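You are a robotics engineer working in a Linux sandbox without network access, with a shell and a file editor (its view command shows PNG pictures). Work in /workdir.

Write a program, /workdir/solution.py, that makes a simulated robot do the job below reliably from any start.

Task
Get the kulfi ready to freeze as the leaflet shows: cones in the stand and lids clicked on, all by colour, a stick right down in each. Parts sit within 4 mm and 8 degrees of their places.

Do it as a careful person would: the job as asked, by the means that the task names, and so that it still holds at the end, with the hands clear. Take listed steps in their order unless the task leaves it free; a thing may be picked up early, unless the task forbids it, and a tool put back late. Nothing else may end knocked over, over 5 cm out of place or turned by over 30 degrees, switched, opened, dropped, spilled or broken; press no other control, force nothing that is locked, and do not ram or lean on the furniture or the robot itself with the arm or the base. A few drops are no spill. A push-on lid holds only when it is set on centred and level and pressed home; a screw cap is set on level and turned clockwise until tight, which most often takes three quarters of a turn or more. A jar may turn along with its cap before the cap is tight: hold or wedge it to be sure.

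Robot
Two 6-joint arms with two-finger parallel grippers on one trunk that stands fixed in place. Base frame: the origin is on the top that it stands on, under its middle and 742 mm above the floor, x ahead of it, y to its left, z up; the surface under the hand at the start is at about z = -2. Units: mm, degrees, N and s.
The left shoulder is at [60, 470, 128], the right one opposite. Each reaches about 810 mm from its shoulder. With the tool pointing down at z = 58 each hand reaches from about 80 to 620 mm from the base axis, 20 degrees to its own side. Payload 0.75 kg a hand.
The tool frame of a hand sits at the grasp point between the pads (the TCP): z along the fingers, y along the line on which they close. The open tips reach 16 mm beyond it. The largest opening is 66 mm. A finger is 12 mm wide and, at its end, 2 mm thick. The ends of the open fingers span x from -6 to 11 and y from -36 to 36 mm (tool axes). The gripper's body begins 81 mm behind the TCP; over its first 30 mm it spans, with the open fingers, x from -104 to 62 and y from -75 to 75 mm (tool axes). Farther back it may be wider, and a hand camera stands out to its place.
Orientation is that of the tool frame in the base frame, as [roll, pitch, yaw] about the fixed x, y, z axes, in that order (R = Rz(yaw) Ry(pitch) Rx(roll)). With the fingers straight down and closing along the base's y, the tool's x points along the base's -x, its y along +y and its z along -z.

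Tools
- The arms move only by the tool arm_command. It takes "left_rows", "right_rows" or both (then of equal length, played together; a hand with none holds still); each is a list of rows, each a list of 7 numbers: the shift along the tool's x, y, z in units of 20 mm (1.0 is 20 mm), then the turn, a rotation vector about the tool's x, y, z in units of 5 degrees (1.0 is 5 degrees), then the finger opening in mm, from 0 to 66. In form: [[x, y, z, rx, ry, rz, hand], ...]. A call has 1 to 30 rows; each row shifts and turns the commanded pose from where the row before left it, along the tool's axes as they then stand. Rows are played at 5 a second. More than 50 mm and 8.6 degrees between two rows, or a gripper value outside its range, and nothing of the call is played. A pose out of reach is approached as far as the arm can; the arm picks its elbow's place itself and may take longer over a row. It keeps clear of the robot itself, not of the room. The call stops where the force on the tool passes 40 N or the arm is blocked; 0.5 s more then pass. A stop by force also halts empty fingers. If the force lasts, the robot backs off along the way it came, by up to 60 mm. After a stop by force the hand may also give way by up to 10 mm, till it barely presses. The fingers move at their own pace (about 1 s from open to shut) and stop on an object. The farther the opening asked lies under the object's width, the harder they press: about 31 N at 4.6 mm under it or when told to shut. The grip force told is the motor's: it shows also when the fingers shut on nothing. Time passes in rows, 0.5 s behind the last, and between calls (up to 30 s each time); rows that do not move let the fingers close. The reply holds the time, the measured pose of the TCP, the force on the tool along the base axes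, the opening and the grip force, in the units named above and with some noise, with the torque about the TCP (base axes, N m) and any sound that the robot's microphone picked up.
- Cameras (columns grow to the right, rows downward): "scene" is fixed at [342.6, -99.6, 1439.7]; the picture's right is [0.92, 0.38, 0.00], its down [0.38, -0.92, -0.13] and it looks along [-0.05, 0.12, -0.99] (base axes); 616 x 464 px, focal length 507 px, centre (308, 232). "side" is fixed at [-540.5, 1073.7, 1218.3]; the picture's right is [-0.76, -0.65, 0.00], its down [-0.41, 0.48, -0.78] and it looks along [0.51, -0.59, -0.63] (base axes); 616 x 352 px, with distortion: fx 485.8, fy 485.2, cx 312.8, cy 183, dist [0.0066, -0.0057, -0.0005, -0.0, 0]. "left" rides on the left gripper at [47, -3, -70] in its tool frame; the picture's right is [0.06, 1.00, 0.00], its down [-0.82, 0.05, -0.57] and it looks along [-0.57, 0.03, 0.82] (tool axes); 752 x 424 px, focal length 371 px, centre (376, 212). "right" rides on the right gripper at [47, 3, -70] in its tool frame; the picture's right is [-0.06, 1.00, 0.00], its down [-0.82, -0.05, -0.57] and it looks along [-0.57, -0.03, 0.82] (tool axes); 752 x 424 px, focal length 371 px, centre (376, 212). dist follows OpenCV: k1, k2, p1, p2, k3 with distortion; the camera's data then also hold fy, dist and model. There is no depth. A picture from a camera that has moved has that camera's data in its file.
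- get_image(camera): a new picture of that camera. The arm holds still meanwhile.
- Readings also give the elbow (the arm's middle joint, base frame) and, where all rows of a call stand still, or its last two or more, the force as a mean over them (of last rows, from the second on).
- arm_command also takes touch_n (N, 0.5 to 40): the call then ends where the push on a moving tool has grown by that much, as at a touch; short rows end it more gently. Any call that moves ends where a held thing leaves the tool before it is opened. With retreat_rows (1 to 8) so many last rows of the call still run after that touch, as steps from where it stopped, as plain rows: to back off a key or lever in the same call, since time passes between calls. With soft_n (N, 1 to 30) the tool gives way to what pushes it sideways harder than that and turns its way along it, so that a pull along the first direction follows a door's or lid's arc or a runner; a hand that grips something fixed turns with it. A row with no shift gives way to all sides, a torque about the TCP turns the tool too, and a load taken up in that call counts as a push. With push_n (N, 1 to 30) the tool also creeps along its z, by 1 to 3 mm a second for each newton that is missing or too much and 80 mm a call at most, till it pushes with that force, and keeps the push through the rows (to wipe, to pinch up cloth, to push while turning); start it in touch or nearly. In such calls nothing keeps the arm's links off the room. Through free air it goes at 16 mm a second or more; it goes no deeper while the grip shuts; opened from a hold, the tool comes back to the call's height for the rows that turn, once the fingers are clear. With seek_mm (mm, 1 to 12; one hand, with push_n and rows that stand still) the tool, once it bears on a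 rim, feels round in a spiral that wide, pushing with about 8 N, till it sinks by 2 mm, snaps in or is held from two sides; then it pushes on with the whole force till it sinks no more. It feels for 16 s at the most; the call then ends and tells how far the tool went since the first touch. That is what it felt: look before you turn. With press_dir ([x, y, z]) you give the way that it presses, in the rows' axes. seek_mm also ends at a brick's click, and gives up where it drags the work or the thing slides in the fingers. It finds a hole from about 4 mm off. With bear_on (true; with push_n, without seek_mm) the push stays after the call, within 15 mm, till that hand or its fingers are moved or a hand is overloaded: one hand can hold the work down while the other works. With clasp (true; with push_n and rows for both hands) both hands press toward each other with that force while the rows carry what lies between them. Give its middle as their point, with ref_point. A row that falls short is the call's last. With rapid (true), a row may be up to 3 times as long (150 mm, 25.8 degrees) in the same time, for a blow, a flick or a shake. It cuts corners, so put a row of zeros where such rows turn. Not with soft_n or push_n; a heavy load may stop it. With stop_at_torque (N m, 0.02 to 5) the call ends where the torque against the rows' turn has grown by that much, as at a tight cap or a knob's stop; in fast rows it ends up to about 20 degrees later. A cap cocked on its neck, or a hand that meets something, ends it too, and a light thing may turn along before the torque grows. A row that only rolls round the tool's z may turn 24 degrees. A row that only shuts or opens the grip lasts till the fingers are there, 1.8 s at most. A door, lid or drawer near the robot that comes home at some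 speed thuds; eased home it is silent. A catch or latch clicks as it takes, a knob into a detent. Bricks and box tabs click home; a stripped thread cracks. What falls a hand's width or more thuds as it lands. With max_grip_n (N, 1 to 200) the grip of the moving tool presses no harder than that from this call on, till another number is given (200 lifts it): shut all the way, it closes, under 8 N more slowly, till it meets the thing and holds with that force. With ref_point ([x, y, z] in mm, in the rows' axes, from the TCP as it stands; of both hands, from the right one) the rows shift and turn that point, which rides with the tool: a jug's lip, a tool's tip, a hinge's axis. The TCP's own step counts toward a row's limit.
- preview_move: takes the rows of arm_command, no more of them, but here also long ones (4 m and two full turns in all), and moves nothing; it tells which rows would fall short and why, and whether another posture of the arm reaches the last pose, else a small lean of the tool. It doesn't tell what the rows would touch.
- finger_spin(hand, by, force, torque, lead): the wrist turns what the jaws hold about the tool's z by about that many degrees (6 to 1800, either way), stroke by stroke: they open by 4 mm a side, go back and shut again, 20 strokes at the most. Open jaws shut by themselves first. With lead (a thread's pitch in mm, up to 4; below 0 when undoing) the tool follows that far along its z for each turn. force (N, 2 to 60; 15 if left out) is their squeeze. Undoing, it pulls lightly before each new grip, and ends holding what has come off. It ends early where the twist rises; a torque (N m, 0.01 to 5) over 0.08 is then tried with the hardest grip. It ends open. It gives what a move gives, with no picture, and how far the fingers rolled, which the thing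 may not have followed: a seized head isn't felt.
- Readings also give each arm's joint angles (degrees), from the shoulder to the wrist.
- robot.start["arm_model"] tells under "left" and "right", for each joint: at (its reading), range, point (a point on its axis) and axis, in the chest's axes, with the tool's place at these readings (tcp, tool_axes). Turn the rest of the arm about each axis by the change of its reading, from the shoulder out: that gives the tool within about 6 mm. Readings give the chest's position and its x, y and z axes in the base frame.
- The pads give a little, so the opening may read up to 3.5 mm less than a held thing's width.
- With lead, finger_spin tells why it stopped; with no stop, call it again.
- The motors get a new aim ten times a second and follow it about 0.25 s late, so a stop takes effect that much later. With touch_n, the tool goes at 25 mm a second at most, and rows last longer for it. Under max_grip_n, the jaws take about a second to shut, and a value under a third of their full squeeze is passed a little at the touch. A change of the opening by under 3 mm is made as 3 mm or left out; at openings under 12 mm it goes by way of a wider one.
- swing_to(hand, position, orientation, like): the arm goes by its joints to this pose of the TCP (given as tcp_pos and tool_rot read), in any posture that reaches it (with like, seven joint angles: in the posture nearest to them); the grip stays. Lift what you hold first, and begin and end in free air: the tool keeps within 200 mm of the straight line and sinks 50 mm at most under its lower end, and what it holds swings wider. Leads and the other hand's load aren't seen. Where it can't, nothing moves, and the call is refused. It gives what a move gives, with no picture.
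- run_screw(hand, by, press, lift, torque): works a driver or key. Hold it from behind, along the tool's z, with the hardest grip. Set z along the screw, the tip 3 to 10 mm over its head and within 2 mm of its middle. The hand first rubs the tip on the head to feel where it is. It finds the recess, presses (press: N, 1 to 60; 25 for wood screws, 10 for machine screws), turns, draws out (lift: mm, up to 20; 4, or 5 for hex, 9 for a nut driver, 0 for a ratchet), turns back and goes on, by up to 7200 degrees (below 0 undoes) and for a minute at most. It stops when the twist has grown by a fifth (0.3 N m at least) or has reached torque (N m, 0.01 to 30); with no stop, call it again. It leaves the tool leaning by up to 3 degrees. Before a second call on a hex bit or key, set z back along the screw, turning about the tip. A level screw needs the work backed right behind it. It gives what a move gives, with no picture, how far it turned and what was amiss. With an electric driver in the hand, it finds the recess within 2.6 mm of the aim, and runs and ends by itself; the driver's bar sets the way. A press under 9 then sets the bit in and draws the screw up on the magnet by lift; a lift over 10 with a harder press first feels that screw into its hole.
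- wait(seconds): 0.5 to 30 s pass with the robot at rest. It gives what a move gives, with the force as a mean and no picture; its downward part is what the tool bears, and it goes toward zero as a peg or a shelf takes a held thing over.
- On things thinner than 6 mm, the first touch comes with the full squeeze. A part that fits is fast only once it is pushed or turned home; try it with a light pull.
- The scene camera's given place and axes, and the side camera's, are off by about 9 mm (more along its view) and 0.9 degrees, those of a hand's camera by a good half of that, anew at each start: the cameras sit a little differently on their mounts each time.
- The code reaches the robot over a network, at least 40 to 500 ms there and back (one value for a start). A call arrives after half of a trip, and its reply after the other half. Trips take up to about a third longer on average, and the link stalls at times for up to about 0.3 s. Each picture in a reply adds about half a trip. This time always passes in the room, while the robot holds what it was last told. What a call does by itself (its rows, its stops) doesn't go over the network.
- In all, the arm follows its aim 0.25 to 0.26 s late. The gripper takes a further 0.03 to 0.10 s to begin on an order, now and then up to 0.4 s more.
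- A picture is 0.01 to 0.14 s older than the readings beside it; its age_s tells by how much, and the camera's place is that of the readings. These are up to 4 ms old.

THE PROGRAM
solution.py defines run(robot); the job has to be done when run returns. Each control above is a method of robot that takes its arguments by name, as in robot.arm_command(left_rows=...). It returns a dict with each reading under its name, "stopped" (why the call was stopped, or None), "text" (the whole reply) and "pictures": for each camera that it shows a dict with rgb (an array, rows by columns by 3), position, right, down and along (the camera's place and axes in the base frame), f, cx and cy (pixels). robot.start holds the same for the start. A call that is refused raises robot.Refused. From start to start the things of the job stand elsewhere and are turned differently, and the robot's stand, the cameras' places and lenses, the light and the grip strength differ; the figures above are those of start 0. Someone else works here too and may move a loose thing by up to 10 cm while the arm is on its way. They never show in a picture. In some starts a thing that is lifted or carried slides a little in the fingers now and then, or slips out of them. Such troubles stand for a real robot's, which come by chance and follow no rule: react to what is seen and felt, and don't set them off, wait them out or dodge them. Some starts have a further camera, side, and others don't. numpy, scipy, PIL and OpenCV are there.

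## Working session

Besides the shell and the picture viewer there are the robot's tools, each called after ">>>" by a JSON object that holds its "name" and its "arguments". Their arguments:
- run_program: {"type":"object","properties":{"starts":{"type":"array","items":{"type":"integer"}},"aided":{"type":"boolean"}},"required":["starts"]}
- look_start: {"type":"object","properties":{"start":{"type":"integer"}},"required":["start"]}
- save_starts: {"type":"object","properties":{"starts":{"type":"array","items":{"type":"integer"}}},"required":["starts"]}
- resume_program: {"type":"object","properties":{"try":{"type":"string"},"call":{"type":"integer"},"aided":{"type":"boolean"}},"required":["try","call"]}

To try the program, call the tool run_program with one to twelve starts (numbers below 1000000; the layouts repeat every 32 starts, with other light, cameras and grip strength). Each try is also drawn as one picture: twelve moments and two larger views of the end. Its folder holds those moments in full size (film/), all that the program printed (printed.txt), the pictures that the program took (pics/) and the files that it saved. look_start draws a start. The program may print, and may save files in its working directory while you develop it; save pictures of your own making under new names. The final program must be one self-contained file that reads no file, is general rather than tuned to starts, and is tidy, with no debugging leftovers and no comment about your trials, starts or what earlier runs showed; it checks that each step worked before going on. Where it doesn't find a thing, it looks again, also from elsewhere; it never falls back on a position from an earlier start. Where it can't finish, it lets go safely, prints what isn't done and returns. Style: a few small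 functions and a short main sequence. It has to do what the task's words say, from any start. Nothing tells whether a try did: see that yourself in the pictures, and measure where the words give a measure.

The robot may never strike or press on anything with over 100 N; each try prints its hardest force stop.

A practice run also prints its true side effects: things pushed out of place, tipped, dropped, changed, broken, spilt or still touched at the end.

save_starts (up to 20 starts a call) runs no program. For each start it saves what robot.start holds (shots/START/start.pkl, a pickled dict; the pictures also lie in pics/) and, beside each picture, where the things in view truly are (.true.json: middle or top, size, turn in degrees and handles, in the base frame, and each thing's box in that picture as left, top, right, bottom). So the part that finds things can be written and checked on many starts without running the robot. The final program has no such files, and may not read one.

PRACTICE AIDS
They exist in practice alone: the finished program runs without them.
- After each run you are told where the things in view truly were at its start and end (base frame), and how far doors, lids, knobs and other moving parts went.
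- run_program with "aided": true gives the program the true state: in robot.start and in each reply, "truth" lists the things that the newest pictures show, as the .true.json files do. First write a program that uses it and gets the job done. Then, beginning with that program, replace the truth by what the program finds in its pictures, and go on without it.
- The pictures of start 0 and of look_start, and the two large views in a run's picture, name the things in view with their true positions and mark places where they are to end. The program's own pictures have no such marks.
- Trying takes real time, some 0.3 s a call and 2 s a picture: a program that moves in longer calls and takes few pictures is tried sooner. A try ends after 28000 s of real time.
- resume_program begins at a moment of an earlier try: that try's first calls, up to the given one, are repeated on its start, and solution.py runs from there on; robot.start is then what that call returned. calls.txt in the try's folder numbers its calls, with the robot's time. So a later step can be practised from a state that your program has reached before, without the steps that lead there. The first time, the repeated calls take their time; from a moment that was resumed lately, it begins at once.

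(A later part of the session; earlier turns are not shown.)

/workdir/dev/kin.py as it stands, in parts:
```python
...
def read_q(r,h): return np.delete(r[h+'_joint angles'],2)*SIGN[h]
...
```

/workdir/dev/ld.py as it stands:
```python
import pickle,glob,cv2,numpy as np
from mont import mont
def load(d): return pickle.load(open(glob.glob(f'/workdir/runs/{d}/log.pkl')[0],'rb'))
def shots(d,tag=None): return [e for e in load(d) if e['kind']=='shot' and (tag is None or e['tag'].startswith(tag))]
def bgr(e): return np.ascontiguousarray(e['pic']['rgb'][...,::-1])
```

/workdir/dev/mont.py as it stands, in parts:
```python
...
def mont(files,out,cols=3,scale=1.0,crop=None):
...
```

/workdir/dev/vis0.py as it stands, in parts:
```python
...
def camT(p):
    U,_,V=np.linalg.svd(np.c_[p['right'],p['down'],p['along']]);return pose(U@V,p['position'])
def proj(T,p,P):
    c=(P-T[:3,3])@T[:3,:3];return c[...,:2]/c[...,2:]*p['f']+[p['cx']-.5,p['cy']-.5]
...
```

>>> {"name": "run_program", "arguments": {"starts": [1,3,7,10,19,21], "aided": true}}

```text
start 1: the program ran to its end; ended at 184 s after 98 calls; force stops 0; side effects: none; picture: runs/007_start1/film.png
truly, at the start (base frame, mm): kulfi stand middle [276.0, 23.0, 21.0], turned -94.0 degrees; blue kulfi cone middle [395.0, 386.0, 47.0], turned -86.0 degrees; kulfi stick middle [233.0, -350.0, 72.0], turned -80.0 degrees; green kulfi cone middle [144.0, 338.0, 37.0], turned 0.0 degrees; kulfi stick middle [283.0, -341.0, 72.0], turned -80.0 degrees; orange kulfi cone middle [444.0, 221.0, 47.0], turned 82.0 degrees; kulfi stick middle [332.0, -333.0, 72.0], turned -80.0 degrees; pink kulfi cone middle [320.0, 316.0, 47.0], turned -86.0 degrees; kulfi stick middle [381.0, -325.0, 72.0], turned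 -80.0 degrees; brown kulfi cone middle [200.0, 206.0, 47.0], turned -7.0 degrees; kulfi stick middle [431.0, -316.0, 72.0], turned -80.0 degrees; blue kulfi lid middle [165.0, -215.0, 14.0], turned 61.0 degrees; green kulfi lid middle [364.0, -252.0, 15.0], turned -80.0 degrees; orange kulfi lid middle [418.0, -146.0, 15.0], turned -169.0 degrees; pink kulfi lid middle [275.0, -266.0, 15.0], turned -80.0 degrees; brown kulfi lid middle [307.0, -185.0, 15.0], turned -80.0 degrees
truly, at the end (base frame, mm): kulfi stand middle [276.0, 23.0, 21.0], turned -94.0 degrees; blue kulfi cone middle [395.0, 386.0, 47.0], turned -86.0 degrees; kulfi stick middle [233.0, -350.0, 72.0], turned -80.0 degrees; green kulfi cone middle [144.0, 338.0, 37.0], turned 0.0 degrees; kulfi stick middle [283.0, -341.0, 72.0], turned -80.0 degrees; orange kulfi cone middle [444.0, 221.0, 47.0], turned 82.0 degrees; kulfi stick middle [332.0, -333.0, 72.0], turned -80.0 degrees; pink kulfi cone middle [320.0, 316.0, 47.0], turned -86.0 degrees; kulfi stick middle [381.0, -325.0, 72.0], turned -80.0 degrees; brown kulfi cone middle [200.0, 206.0, 47.0], turned -7.0 degrees; kulfi stick middle [431.0, -316.0, 72.0], turned -80.0 degrees; blue kulfi lid middle [165.0, -215.0, 14.0], turned 61.0 degrees; green kulfi lid middle [364.0, -252.0, 15.0], turned -80.0 degrees; orange kulfi lid middle [418.0, -146.0, 15.0], turned -169.0 degrees; pink kulfi lid middle [275.0, -266.0, 15.0], turned -80.0 degrees; brown kulfi lid middle [307.0, -185.0, 15.0], turned -80.0 degrees
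no [320.   0.  20.] None
STOP stopped in row 9 (right hand): the arm was blocked (upper arm on something outside); the commanded pose is now the measured one
no [320.   0.  20.] None
STOP stopped in row 17 (right hand): the arm was blocked (upper arm on something outside); the commanded pose is now the measured one
STOP stopped in row 3 (right hand): the arm was blocked (upper arm on something outside); the commanded pose is now the measured one
STOP stopped in row 7 (right hand): the arm was blocked (upper arm on something outside); the commanded pose is now the measured one

start 3: the program ran to its end; ended at 185 s after 97 calls; force stops 0; side effects: none; picture: runs/007_start3/film.png
truly, at the start (base frame, mm): kulfi stand middle [345.0, -22.0, 17.0], turned -107.0 degrees; blue kulfi cone middle [485.0, 367.0, 7.0], turned -52.0 degrees; kulfi stick middle [270.0, -412.0, 68.0], turned -84.0 degrees; green kulfi cone middle [192.0, 379.0, 43.0], turned -110.0 degrees; kulfi stick middle [320.0, -407.0, 68.0], turned -84.0 degrees; orange kulfi cone middle [398.0, 162.0, 43.0], turned -107.0 degrees; kulfi stick middle [369.0, -402.0, 68.0], turned -84.0 degrees; pink kulfi cone middle [311.0, 275.0, 43.0], turned -84.0 degrees; kulfi stick middle [419.0, -397.0, 68.0], turned -84.0 degrees; brown kulfi cone middle [250.0, 168.0, 43.0], turned -46.0 degrees; kulfi stick middle [469.0, -392.0, 68.0], turned -84.0 degrees; blue kulfi lid middle [244.0, -256.0, 11.0], turned -25.0 degrees; green kulfi lid middle [407.0, -323.0, 11.0], turned -84.0 degrees; orange kulfi lid middle [460.0, -220.0, 11.0], turned -115.0 degrees; pink kulfi lid middle [317.0, -332.0, 11.0], turned -84.0 degrees; brown kulfi lid middle [354.0, -223.0, 11.0],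 turned 129.0 degrees
truly, at the end (base frame, mm): kulfi stand middle [345.0, -22.0, 17.0], turned -107.0 degrees; blue kulfi cone middle [485.0, 367.0, 7.0], turned -52.0 degrees; kulfi stick middle [270.0, -412.0, 68.0], turned -84.0 degrees; green kulfi cone middle [192.0, 379.0, 43.0], turned -110.0 degrees; kulfi stick middle [320.0, -407.0, 68.0], turned -84.0 degrees; orange kulfi cone middle [398.0, 162.0, 43.0], turned -107.0 degrees; kulfi stick middle [369.0, -402.0, 68.0], turned -84.0 degrees; pink kulfi cone middle [311.0, 275.0, 43.0], turned -84.0 degrees; kulfi stick middle [419.0, -397.0, 68.0], turned -84.0 degrees; brown kulfi cone middle [250.0, 168.0, 43.0], turned -46.0 degrees; kulfi stick middle [469.0, -392.0, 68.0], turned -84.0 degrees; blue kulfi lid middle [244.0, -256.0, 11.0], turned -25.0 degrees; green kulfi lid middle [407.0, -323.0, 11.0], turned -84.0 degrees; orange kulfi lid middle [460.0, -220.0, 11.0], turned -115.0 degrees; pink kulfi lid middle [317.0, -332.0, 11.0], turned -84.0 degrees; brown kulfi lid middle [354.0, -223.0, 11.0], turned 129.0 degrees
no [320.   0.  20.] None
no [320.   0.  20.] None

start 7: the program ran to its end; ended at 168 s after 100 calls; force stops 0; side effects: none; picture: runs/007_start7/film.png
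truly, at the start (base frame, mm): kulfi stand middle [297.0, -58.0, 17.0], turned -138.0 degrees; blue kulfi cone middle [502.0, 357.0, 7.0], turned -99.0 degrees; kulfi stick middle [260.0, -415.0, 68.0], turned -90.0 degrees; green kulfi cone middle [224.0, 408.0, 7.0], turned 179.0 degrees; kulfi stick middle [310.0, -415.0, 68.0], turned -90.0 degrees; orange kulfi cone middle [465.0, 116.0, 7.0], turned -163.0 degrees; kulfi stick middle [360.0, -415.0, 68.0], turned -90.0 degrees; pink kulfi cone middle [314.0, 320.0, 43.0], turned 94.0 degrees; kulfi stick middle [410.0, -415.0, 68.0], turned -90.0 degrees; brown kulfi cone middle [270.0, 184.0, 43.0], turned -78.0 degrees; kulfi stick middle [460.0, -415.0, 68.0], turned -90.0 degrees; blue kulfi lid middle [184.0, -300.0, 2.0], turned 162.0 degrees; green kulfi lid middle [405.0, -340.0, 12.0], turned -90.0 degrees; orange kulfi lid middle [451.0, -265.0, 12.0], turned -90.0 degrees; pink kulfi lid middle [317.0, -373.0, 12.0], turned -92.0 degrees; brown kulfi lid middle [353.0, -270.0, 12.0], turned 158.0 degrees
truly, at the end (base frame, mm): kulfi stand middle [297.0, -58.0, 17.0], turned -138.0 degrees; blue kulfi cone middle [502.0, 357.0, 7.0], turned -99.0 degrees; kulfi stick middle [260.0, -415.0, 68.0], turned -90.0 degrees; green kulfi cone middle [224.0, 408.0, 7.0], turned 179.0 degrees; kulfi stick middle [310.0, -415.0, 68.0], turned -90.0 degrees; orange kulfi cone middle [465.0, 116.0, 7.0], turned -163.0 degrees; kulfi stick middle [360.0, -415.0, 68.0], turned -90.0 degrees; pink kulfi cone middle [314.0, 320.0, 43.0], turned 94.0 degrees; kulfi stick middle [410.0, -415.0, 68.0], turned -90.0 degrees; brown kulfi cone middle [270.0, 184.0, 43.0], turned -78.0 degrees; kulfi stick middle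 [460.0, -415.0, 68.0], turned -90.0 degrees; blue kulfi lid middle [184.0, -300.0, 2.0], turned 162.0 degrees; green kulfi lid middle [405.0, -340.0, 12.0], turned -90.0 degrees; orange kulfi lid middle [451.0, -265.0, 12.0], turned -90.0 degrees; pink kulfi lid middle [317.0, -373.0, 12.0], turned -92.0 degrees; brown kulfi lid middle [353.0, -270.0, 12.0], turned 158.0 degrees
no [320.   0.  20.] None
no [320.   0.  20.] None
STOP stopped in row 16 (right hand): the arm was blocked (upper arm on something outside); the commanded pose is now the measured one

start 10: the program ran to its end; ended at 185 s after 99 calls; force stops 0; side effects: none; picture: runs/007_start10/film.png
truly, at the start (base frame, mm): kulfi stand middle [282.0, -46.0, 18.0], turned -81.0 degrees; blue kulfi cone middle [371.0, 338.0, 43.0], turned -91.0 degrees; kulfi stick middle [266.0, -395.0, 68.0], turned -84.0 degrees; green kulfi cone middle [110.0, 264.0, 8.0], turned -85.0 degrees; kulfi stick middle [316.0, -390.0, 68.0], turned -84.0 degrees; orange kulfi cone middle [388.0, 145.0, 8.0], turned -13.0 degrees; kulfi stick middle [366.0, -385.0, 68.0], turned -84.0 degrees; pink kulfi cone middle [290.0, 301.0, 43.0], turned -76.0 degrees; kulfi stick middle [415.0, -380.0, 68.0], turned -84.0 degrees; brown kulfi cone middle [241.0, 163.0, 43.0], turned -59.0 degrees; blue kulfi lid middle [188.0, -237.0, 7.0], turned -62.0 degrees; green kulfi lid middle [403.0, -305.0, 12.0], turned -84.0 degrees; orange kulfi lid middle [448.0, -161.0, 9.0], turned 9.0 degrees; pink kulfi lid middle [305.0, -334.0, 12.0], turned 96.0 degrees; brown kulfi lid middle [351.0, -235.0, 12.0], turned -84.0 degrees; lid board middle [358.0, -310.0, 12.0], turned -84.0 degrees
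truly, at the end (base frame, mm): kulfi stand middle [282.0, -46.0, 18.0], turned -81.0 degrees; blue kulfi cone middle [371.0, 338.0, 43.0], turned -91.0 degrees; kulfi stick middle [266.0, -395.0, 68.0], turned -84.0 degrees; green kulfi cone middle [110.0, 264.0, 8.0], turned -85.0 degrees; kulfi stick middle [316.0, -390.0, 68.0], turned -84.0 degrees; orange kulfi cone middle [388.0, 145.0, 8.0], turned -13.0 degrees; kulfi stick middle [366.0, -385.0, 68.0], turned -84.0 degrees; pink kulfi cone middle [290.0, 301.0, 43.0], turned -76.0 degrees; kulfi stick middle [415.0, -380.0, 68.0], turned -84.0 degrees; brown kulfi cone middle [241.0, 163.0, 43.0], turned -59.0 degrees; kulfi stick middle [465.0, -375.0, 68.0], turned -84.0 degrees; blue kulfi lid middle [188.0, -237.0, 7.0], turned -62.0 degrees; green kulfi lid middle [403.0, -305.0, 12.0], turned -84.0 degrees; orange kulfi lid middle [448.0, -161.0, 9.0], turned 9.0 degrees; pink kulfi lid middle [305.0, -334.0, 12.0], turned 96.0 degrees; brown kulfi lid middle [351.0, -235.0, 12.0], turned -84.0 degrees
no [320.   0.  20.] None
no [320.   0.  20.] None

start 19: the program ran to its end; ended at 201 s after 98 calls; force stops 0; side effects: none; picture: runs/007_start19/film.png
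truly, at the start (base frame, mm): kulfi stand middle [296.0, -85.0, 22.0], turned 155.0 degrees; blue kulfi cone middle [500.0, 405.0, 11.0], turned 132.0 degrees; kulfi stick middle [229.0, -432.0, 72.0], turned -89.0 degrees; green kulfi cone middle [230.0, 265.0, 47.0], turned 58.0 degrees; kulfi stick middle [279.0, -431.0, 72.0], turned -89.0 degrees; orange kulfi cone middle [423.0, 38.0, 11.0], turned 0.0 degrees; kulfi stick middle [329.0, -431.0, 72.0], turned -89.0 degrees; pink kulfi cone middle [365.0, 208.0, 47.0], turned -86.0 degrees; kulfi stick middle [379.0, -430.0, 72.0], turned -89.0 degrees; brown kulfi cone middle [291.0, 92.0, 47.0], turned 50.0 degrees; kulfi stick middle [429.0, -430.0, 72.0], turned -89.0 degrees; blue kulfi lid middle [190.0, -327.0, 16.0], turned -76.0 degrees; green kulfi lid middle [373.0, -355.0, 16.0], turned -89.0 degrees; orange kulfi lid middle [442.0, -254.0, 16.0], turned -122.0 degrees; pink kulfi lid middle [283.0, -356.0, 16.0], turned -89.0 degrees; brown kulfi lid middle [327.0, -281.0, 16.0], turned -89.0 degrees
truly, at the end (base frame, mm): kulfi stand middle [296.0, -85.0, 22.0], turned 155.0 degrees; blue kulfi cone middle [500.0, 405.0, 11.0], turned 132.0 degrees; kulfi stick middle [229.0, -432.0, 72.0], turned -89.0 degrees; green kulfi cone middle [230.0, 265.0, 47.0], turned 58.0 degrees; kulfi stick middle [279.0, -431.0, 72.0], turned -89.0 degrees; orange kulfi cone middle [423.0, 38.0, 11.0], turned 0.0 degrees; kulfi stick middle [329.0, -431.0, 72.0], turned -89.0 degrees; pink kulfi cone middle [365.0, 208.0, 47.0], turned -86.0 degrees; kulfi stick middle [379.0, -430.0, 72.0], turned -89.0 degrees; brown kulfi cone middle [291.0, 92.0, 47.0], turned 50.0 degrees; kulfi stick middle [429.0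, -430.0, 72.0], turned -89.0 degrees; blue kulfi lid middle [190.0, -327.0, 16.0], turned -76.0 degrees; green kulfi lid middle [373.0, -355.0, 16.0], turned -89.0 degrees; orange kulfi lid middle [442.0, -254.0, 16.0], turned -122.0 degrees; pink kulfi lid middle [283.0, -356.0, 16.0], turned -89.0 degrees; brown kulfi lid middle [327.0, -281.0, 16.0], turned -89.0 degrees
no [320.   0.  20.] None
no [320.   0.  20.] None
STOP stopped in row 21 (right hand): the arm was blocked (upper arm on something outside); the commanded pose is now the measured one
STOP stopped in row 2 (right hand): the arm was blocked (upper arm on something outside); the commanded pose is now the measured one
STOP stopped in row 2 (right hand): the arm was blocked (upper arm on something outside); the commanded pose is now the measured one

start 21: the program ran to its end; ended at 161 s after 96 calls; force stops 0; side effects: none; picture: runs/007_start21/film.png
truly, at the start (base frame, mm): kulfi stand middle [283.0, -81.0, 17.0], turned -17.0 degrees; blue kulfi cone middle [456.0, 323.0, 43.0], turned 34.0 degrees; kulfi stick middle [237.0, -418.0, 68.0], turned -90.0 degrees; green kulfi cone middle [225.0, 366.0, 43.0], turned -41.0 degrees; kulfi stick middle [287.0, -418.0, 68.0], turned -90.0 degrees; orange kulfi cone middle [333.0, 75.0, 7.0], turned 121.0 degrees; kulfi stick middle [337.0, -418.0, 68.0], turned -90.0 degrees; pink kulfi cone middle [337.0, 293.0, 43.0], turned 70.0 degrees; kulfi stick middle [387.0, -419.0, 68.0], turned -90.0 degrees; brown kulfi cone middle [186.0, 216.0, 43.0], turned 116.0 degrees; kulfi stick middle [437.0, -419.0, 68.0], turned -90.0 degrees; blue kulfi lid middle [179.0, -277.0, 7.0], turned -55.0 degrees; green kulfi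 lid middle [384.0, -368.0, 12.0], turned -139.0 degrees; orange kulfi lid middle [467.0, -207.0, 7.0], turned -1.0 degrees; pink kulfi lid middle [292.0, -343.0, 12.0], turned -90.0 degrees; brown kulfi lid middle [333.0, -242.0, 12.0], turned 126.0 degrees
truly, at the end (base frame, mm): kulfi stand middle [283.0, -81.0, 17.0], turned -17.0 degrees; blue kulfi cone middle [456.0, 323.0, 43.0], turned 34.0 degrees; kulfi stick middle [237.0, -418.0, 68.0], turned -90.0 degrees; green kulfi cone middle [225.0, 366.0, 43.0], turned -41.0 degrees; kulfi stick middle [287.0, -418.0, 68.0], turned -90.0 degrees; orange kulfi cone middle [333.0, 75.0, 7.0], turned 121.0 degrees; kulfi stick middle [337.0, -418.0, 68.0], turned -90.0 degrees; pink kulfi cone middle [337.0, 293.0, 43.0], turned 70.0 degrees; kulfi stick middle [387.0, -419.0, 68.0], turned -90.0 degrees; brown kulfi cone middle [186.0, 216.0, 43.0], turned 116.0 degrees; kulfi stick middle [437.0, -419.0, 68.0], turned -90.0 degrees; blue kulfi lid middle [179.0, -277.0, 7.0], turned -55.0 degrees; green kulfi lid middle [384.0, -368.0, 12.0], turned -139.0 degrees; orange kulfi lid middle [467.0, -207.0, 7.0], turned -1.0 degrees; pink kulfi lid middle [292.0, -343.0, 12.0], turned -90.0 degrees; brown kulfi lid middle [333.0, -242.0, 12.0], turned 126.0 degrees
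no [320.   0.  20.] None
no [320.   0.  20.] None
STOP stopped in row 30 (right hand): the arm was blocked (upper arm on something outside); the commanded pose is now the measured one
STOP stopped in row 3 (right hand): the arm was blocked (upper arm on something outside); the commanded pose is now the measured one
STOP stopped in row 9 (right hand): the arm was blocked (upper arm on something outside); the commanded pose is now the measured one
```

```bash
cd /workdir/dev; python3 -c "
from vis0 import *
for s in (1,7,19,21,3):
    L=load(f'007_start{s}')
    for e in L:
        if e['kind']=='move' and e['r']['stopped']: print(s,e['r']['clock'],read_q(e['r'],e['h']),e['r'][e['h']+'_elbow'],e['r'][e['h']+'_force'])
    print(s,'min q2',[min(read_q(e['r'],h)[1] for e in L) for h in ('left','right')])
"
```

```text
1 102.5 [ 33.4 -28.9 102.8  -0.1 115.6  -0.5] [-17.1, -521.0, 419.0] [-1.8, -1.7, -5.2]
1 178.3 [ 53.7 -23.6 119.8   0.2  81.3  15.7] [21.1, -522.9, 427.0] [1.2, -1.9, -2.0]
1 179.8 [ 53.7 -23.6 118.5  -1.   86.6  16.3] [21.1, -522.9, 427.0] [1.9, -0.6, 0.6]
1 182.2 [ 54.6 -23.4 100.4  -1.5 104.5  19.7] [22.8, -523.2, 427.1] [-0.8, -0.2, -0.9]
1 min q2 [np.float64(-49.5), np.float64(-49.9)]
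7 148.2 [ 43.6 -45.7 125.5  -4.   99.    5.1] [-64.8, -589.0, 380.0] [-0.8, 0.1, -3.7]
7 min q2 [np.float64(-66.3), np.float64(-50.4)]
19 193.5 [ 44.1 -51.3 132.8  -4.6  97.3 -70.6] [-82.2, -607.2, 361.9] [0.6, -6.5, -4.0]
19 195.4 [ 44.1 -51.3 131.7  -4.5  99.5 -68.7] [-81.0, -606.9, 362.1] [2.1, -4.7, 3.4]
19 197.2 [ 44.6 -51.3 128.6  -1.2 105.  -63.7] [-80.0, -608.0, 362.0] [4.2, -2.7, -4.6]
19 min q2 [np.float64(-49.6), np.float64(-51.3)]
21 155.8 [ 47.6 -44.6 132.2   5.7  91.5 -49.7] [-53.0, -594.0, 383.9] [-1.6, -1.5, -3.4]
21 157.0 [ 47.6 -44.6 130.4   5.6  94.5 -48.2] [-52.8, -594.0, 383.0] [1.2, 2.0, 3.3]
21 159.4 [ 51.7 -42.4 111.    3.5 113.3 -64.2] [-37.9, -594.1, 390.0] [-1.8, 0.1, -2.1]
21 min q2 [np.float64(-49.9), np.float64(-50.2)]
3 min q2 [np.float64(-49.4), np.float64(-50.0)]
```

View /workdir/runs/007_start1/film.png

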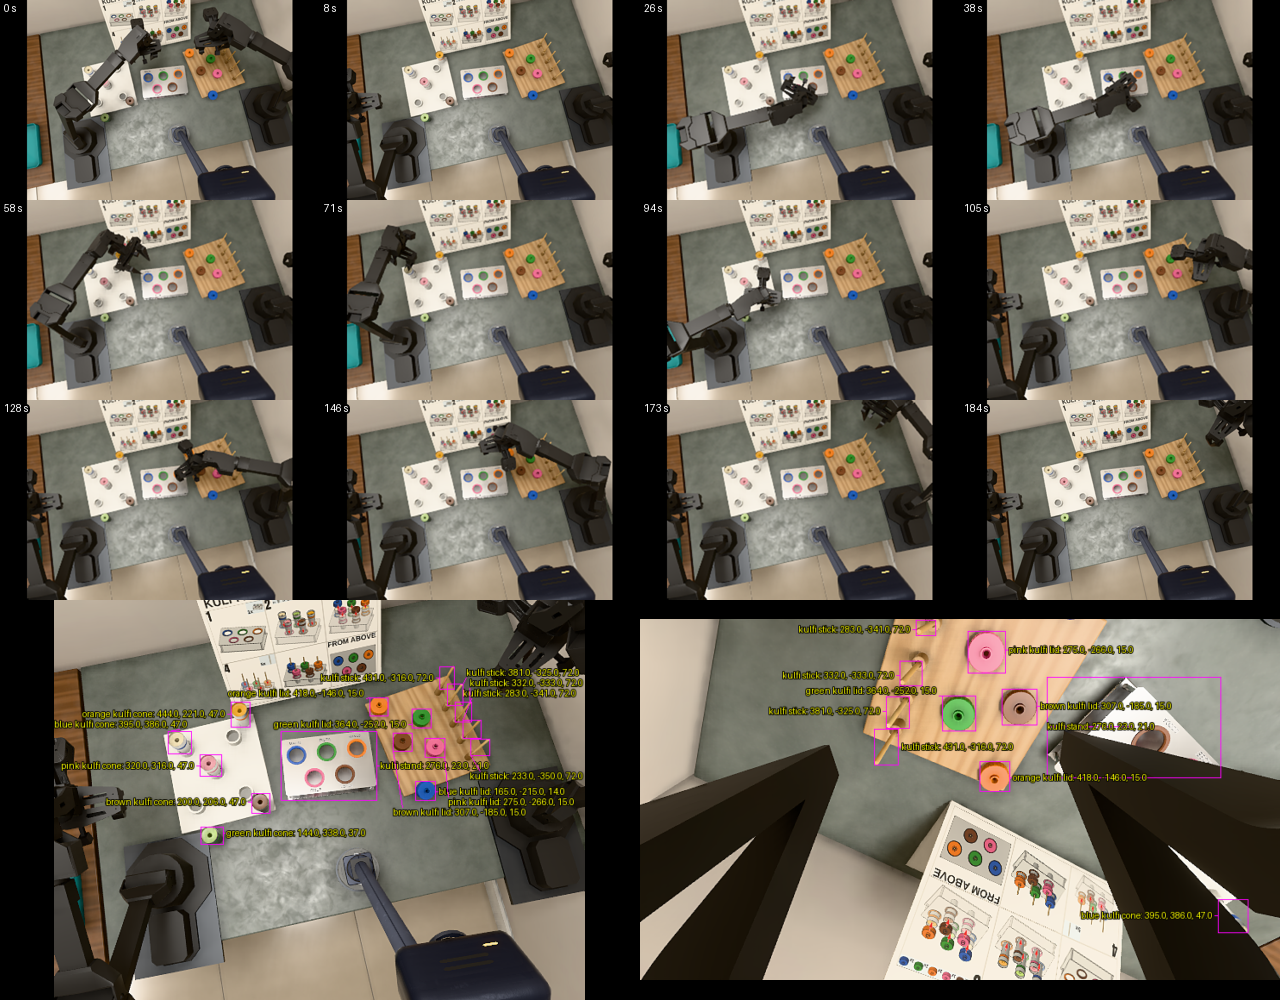

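```bash
cd /workdir/dev; python3 -c "
from vis0 import *
S=shots('007_start7');mont([bgr(e) for e in S if e['tag'][:4] in('surv','near')][:20],'../pics/m1.png',4,.62)
ims=[]
for s in (0,1,2,4,10,14,17,18,21,24,25,29):
    d=pickle.load(open(f'../shots/{s}/start.pkl','rb'));p=d['pictures']['scene']
    X,Y=np.meshgrid(np.arange(850,-100,-3.),np.arange(750,-750,-3.),indexing='ij')
    U=proj(camT(p),p,np.stack([X,Y,0*X-6],-1)).astype(np.float32)
    im=cv2.remap(p['rgb'][...,::-1].copy(),U[...,0],U[...,1],cv2.INTER_LINEAR)
    for x in range(0,801,100):
        for y in range(-600,601,100): cv2.circle(im,(int((750-y)/3),int((850-x)/3)),1 if x!=500 else 2,(0,0,255),-1)
    cv2.putText(im,str(s),(5,20),0,.7,(0,255,255),2);ims.append(im)
mont(ims,'../pics/m2.png',4)
"
```

```text
(no output)
```

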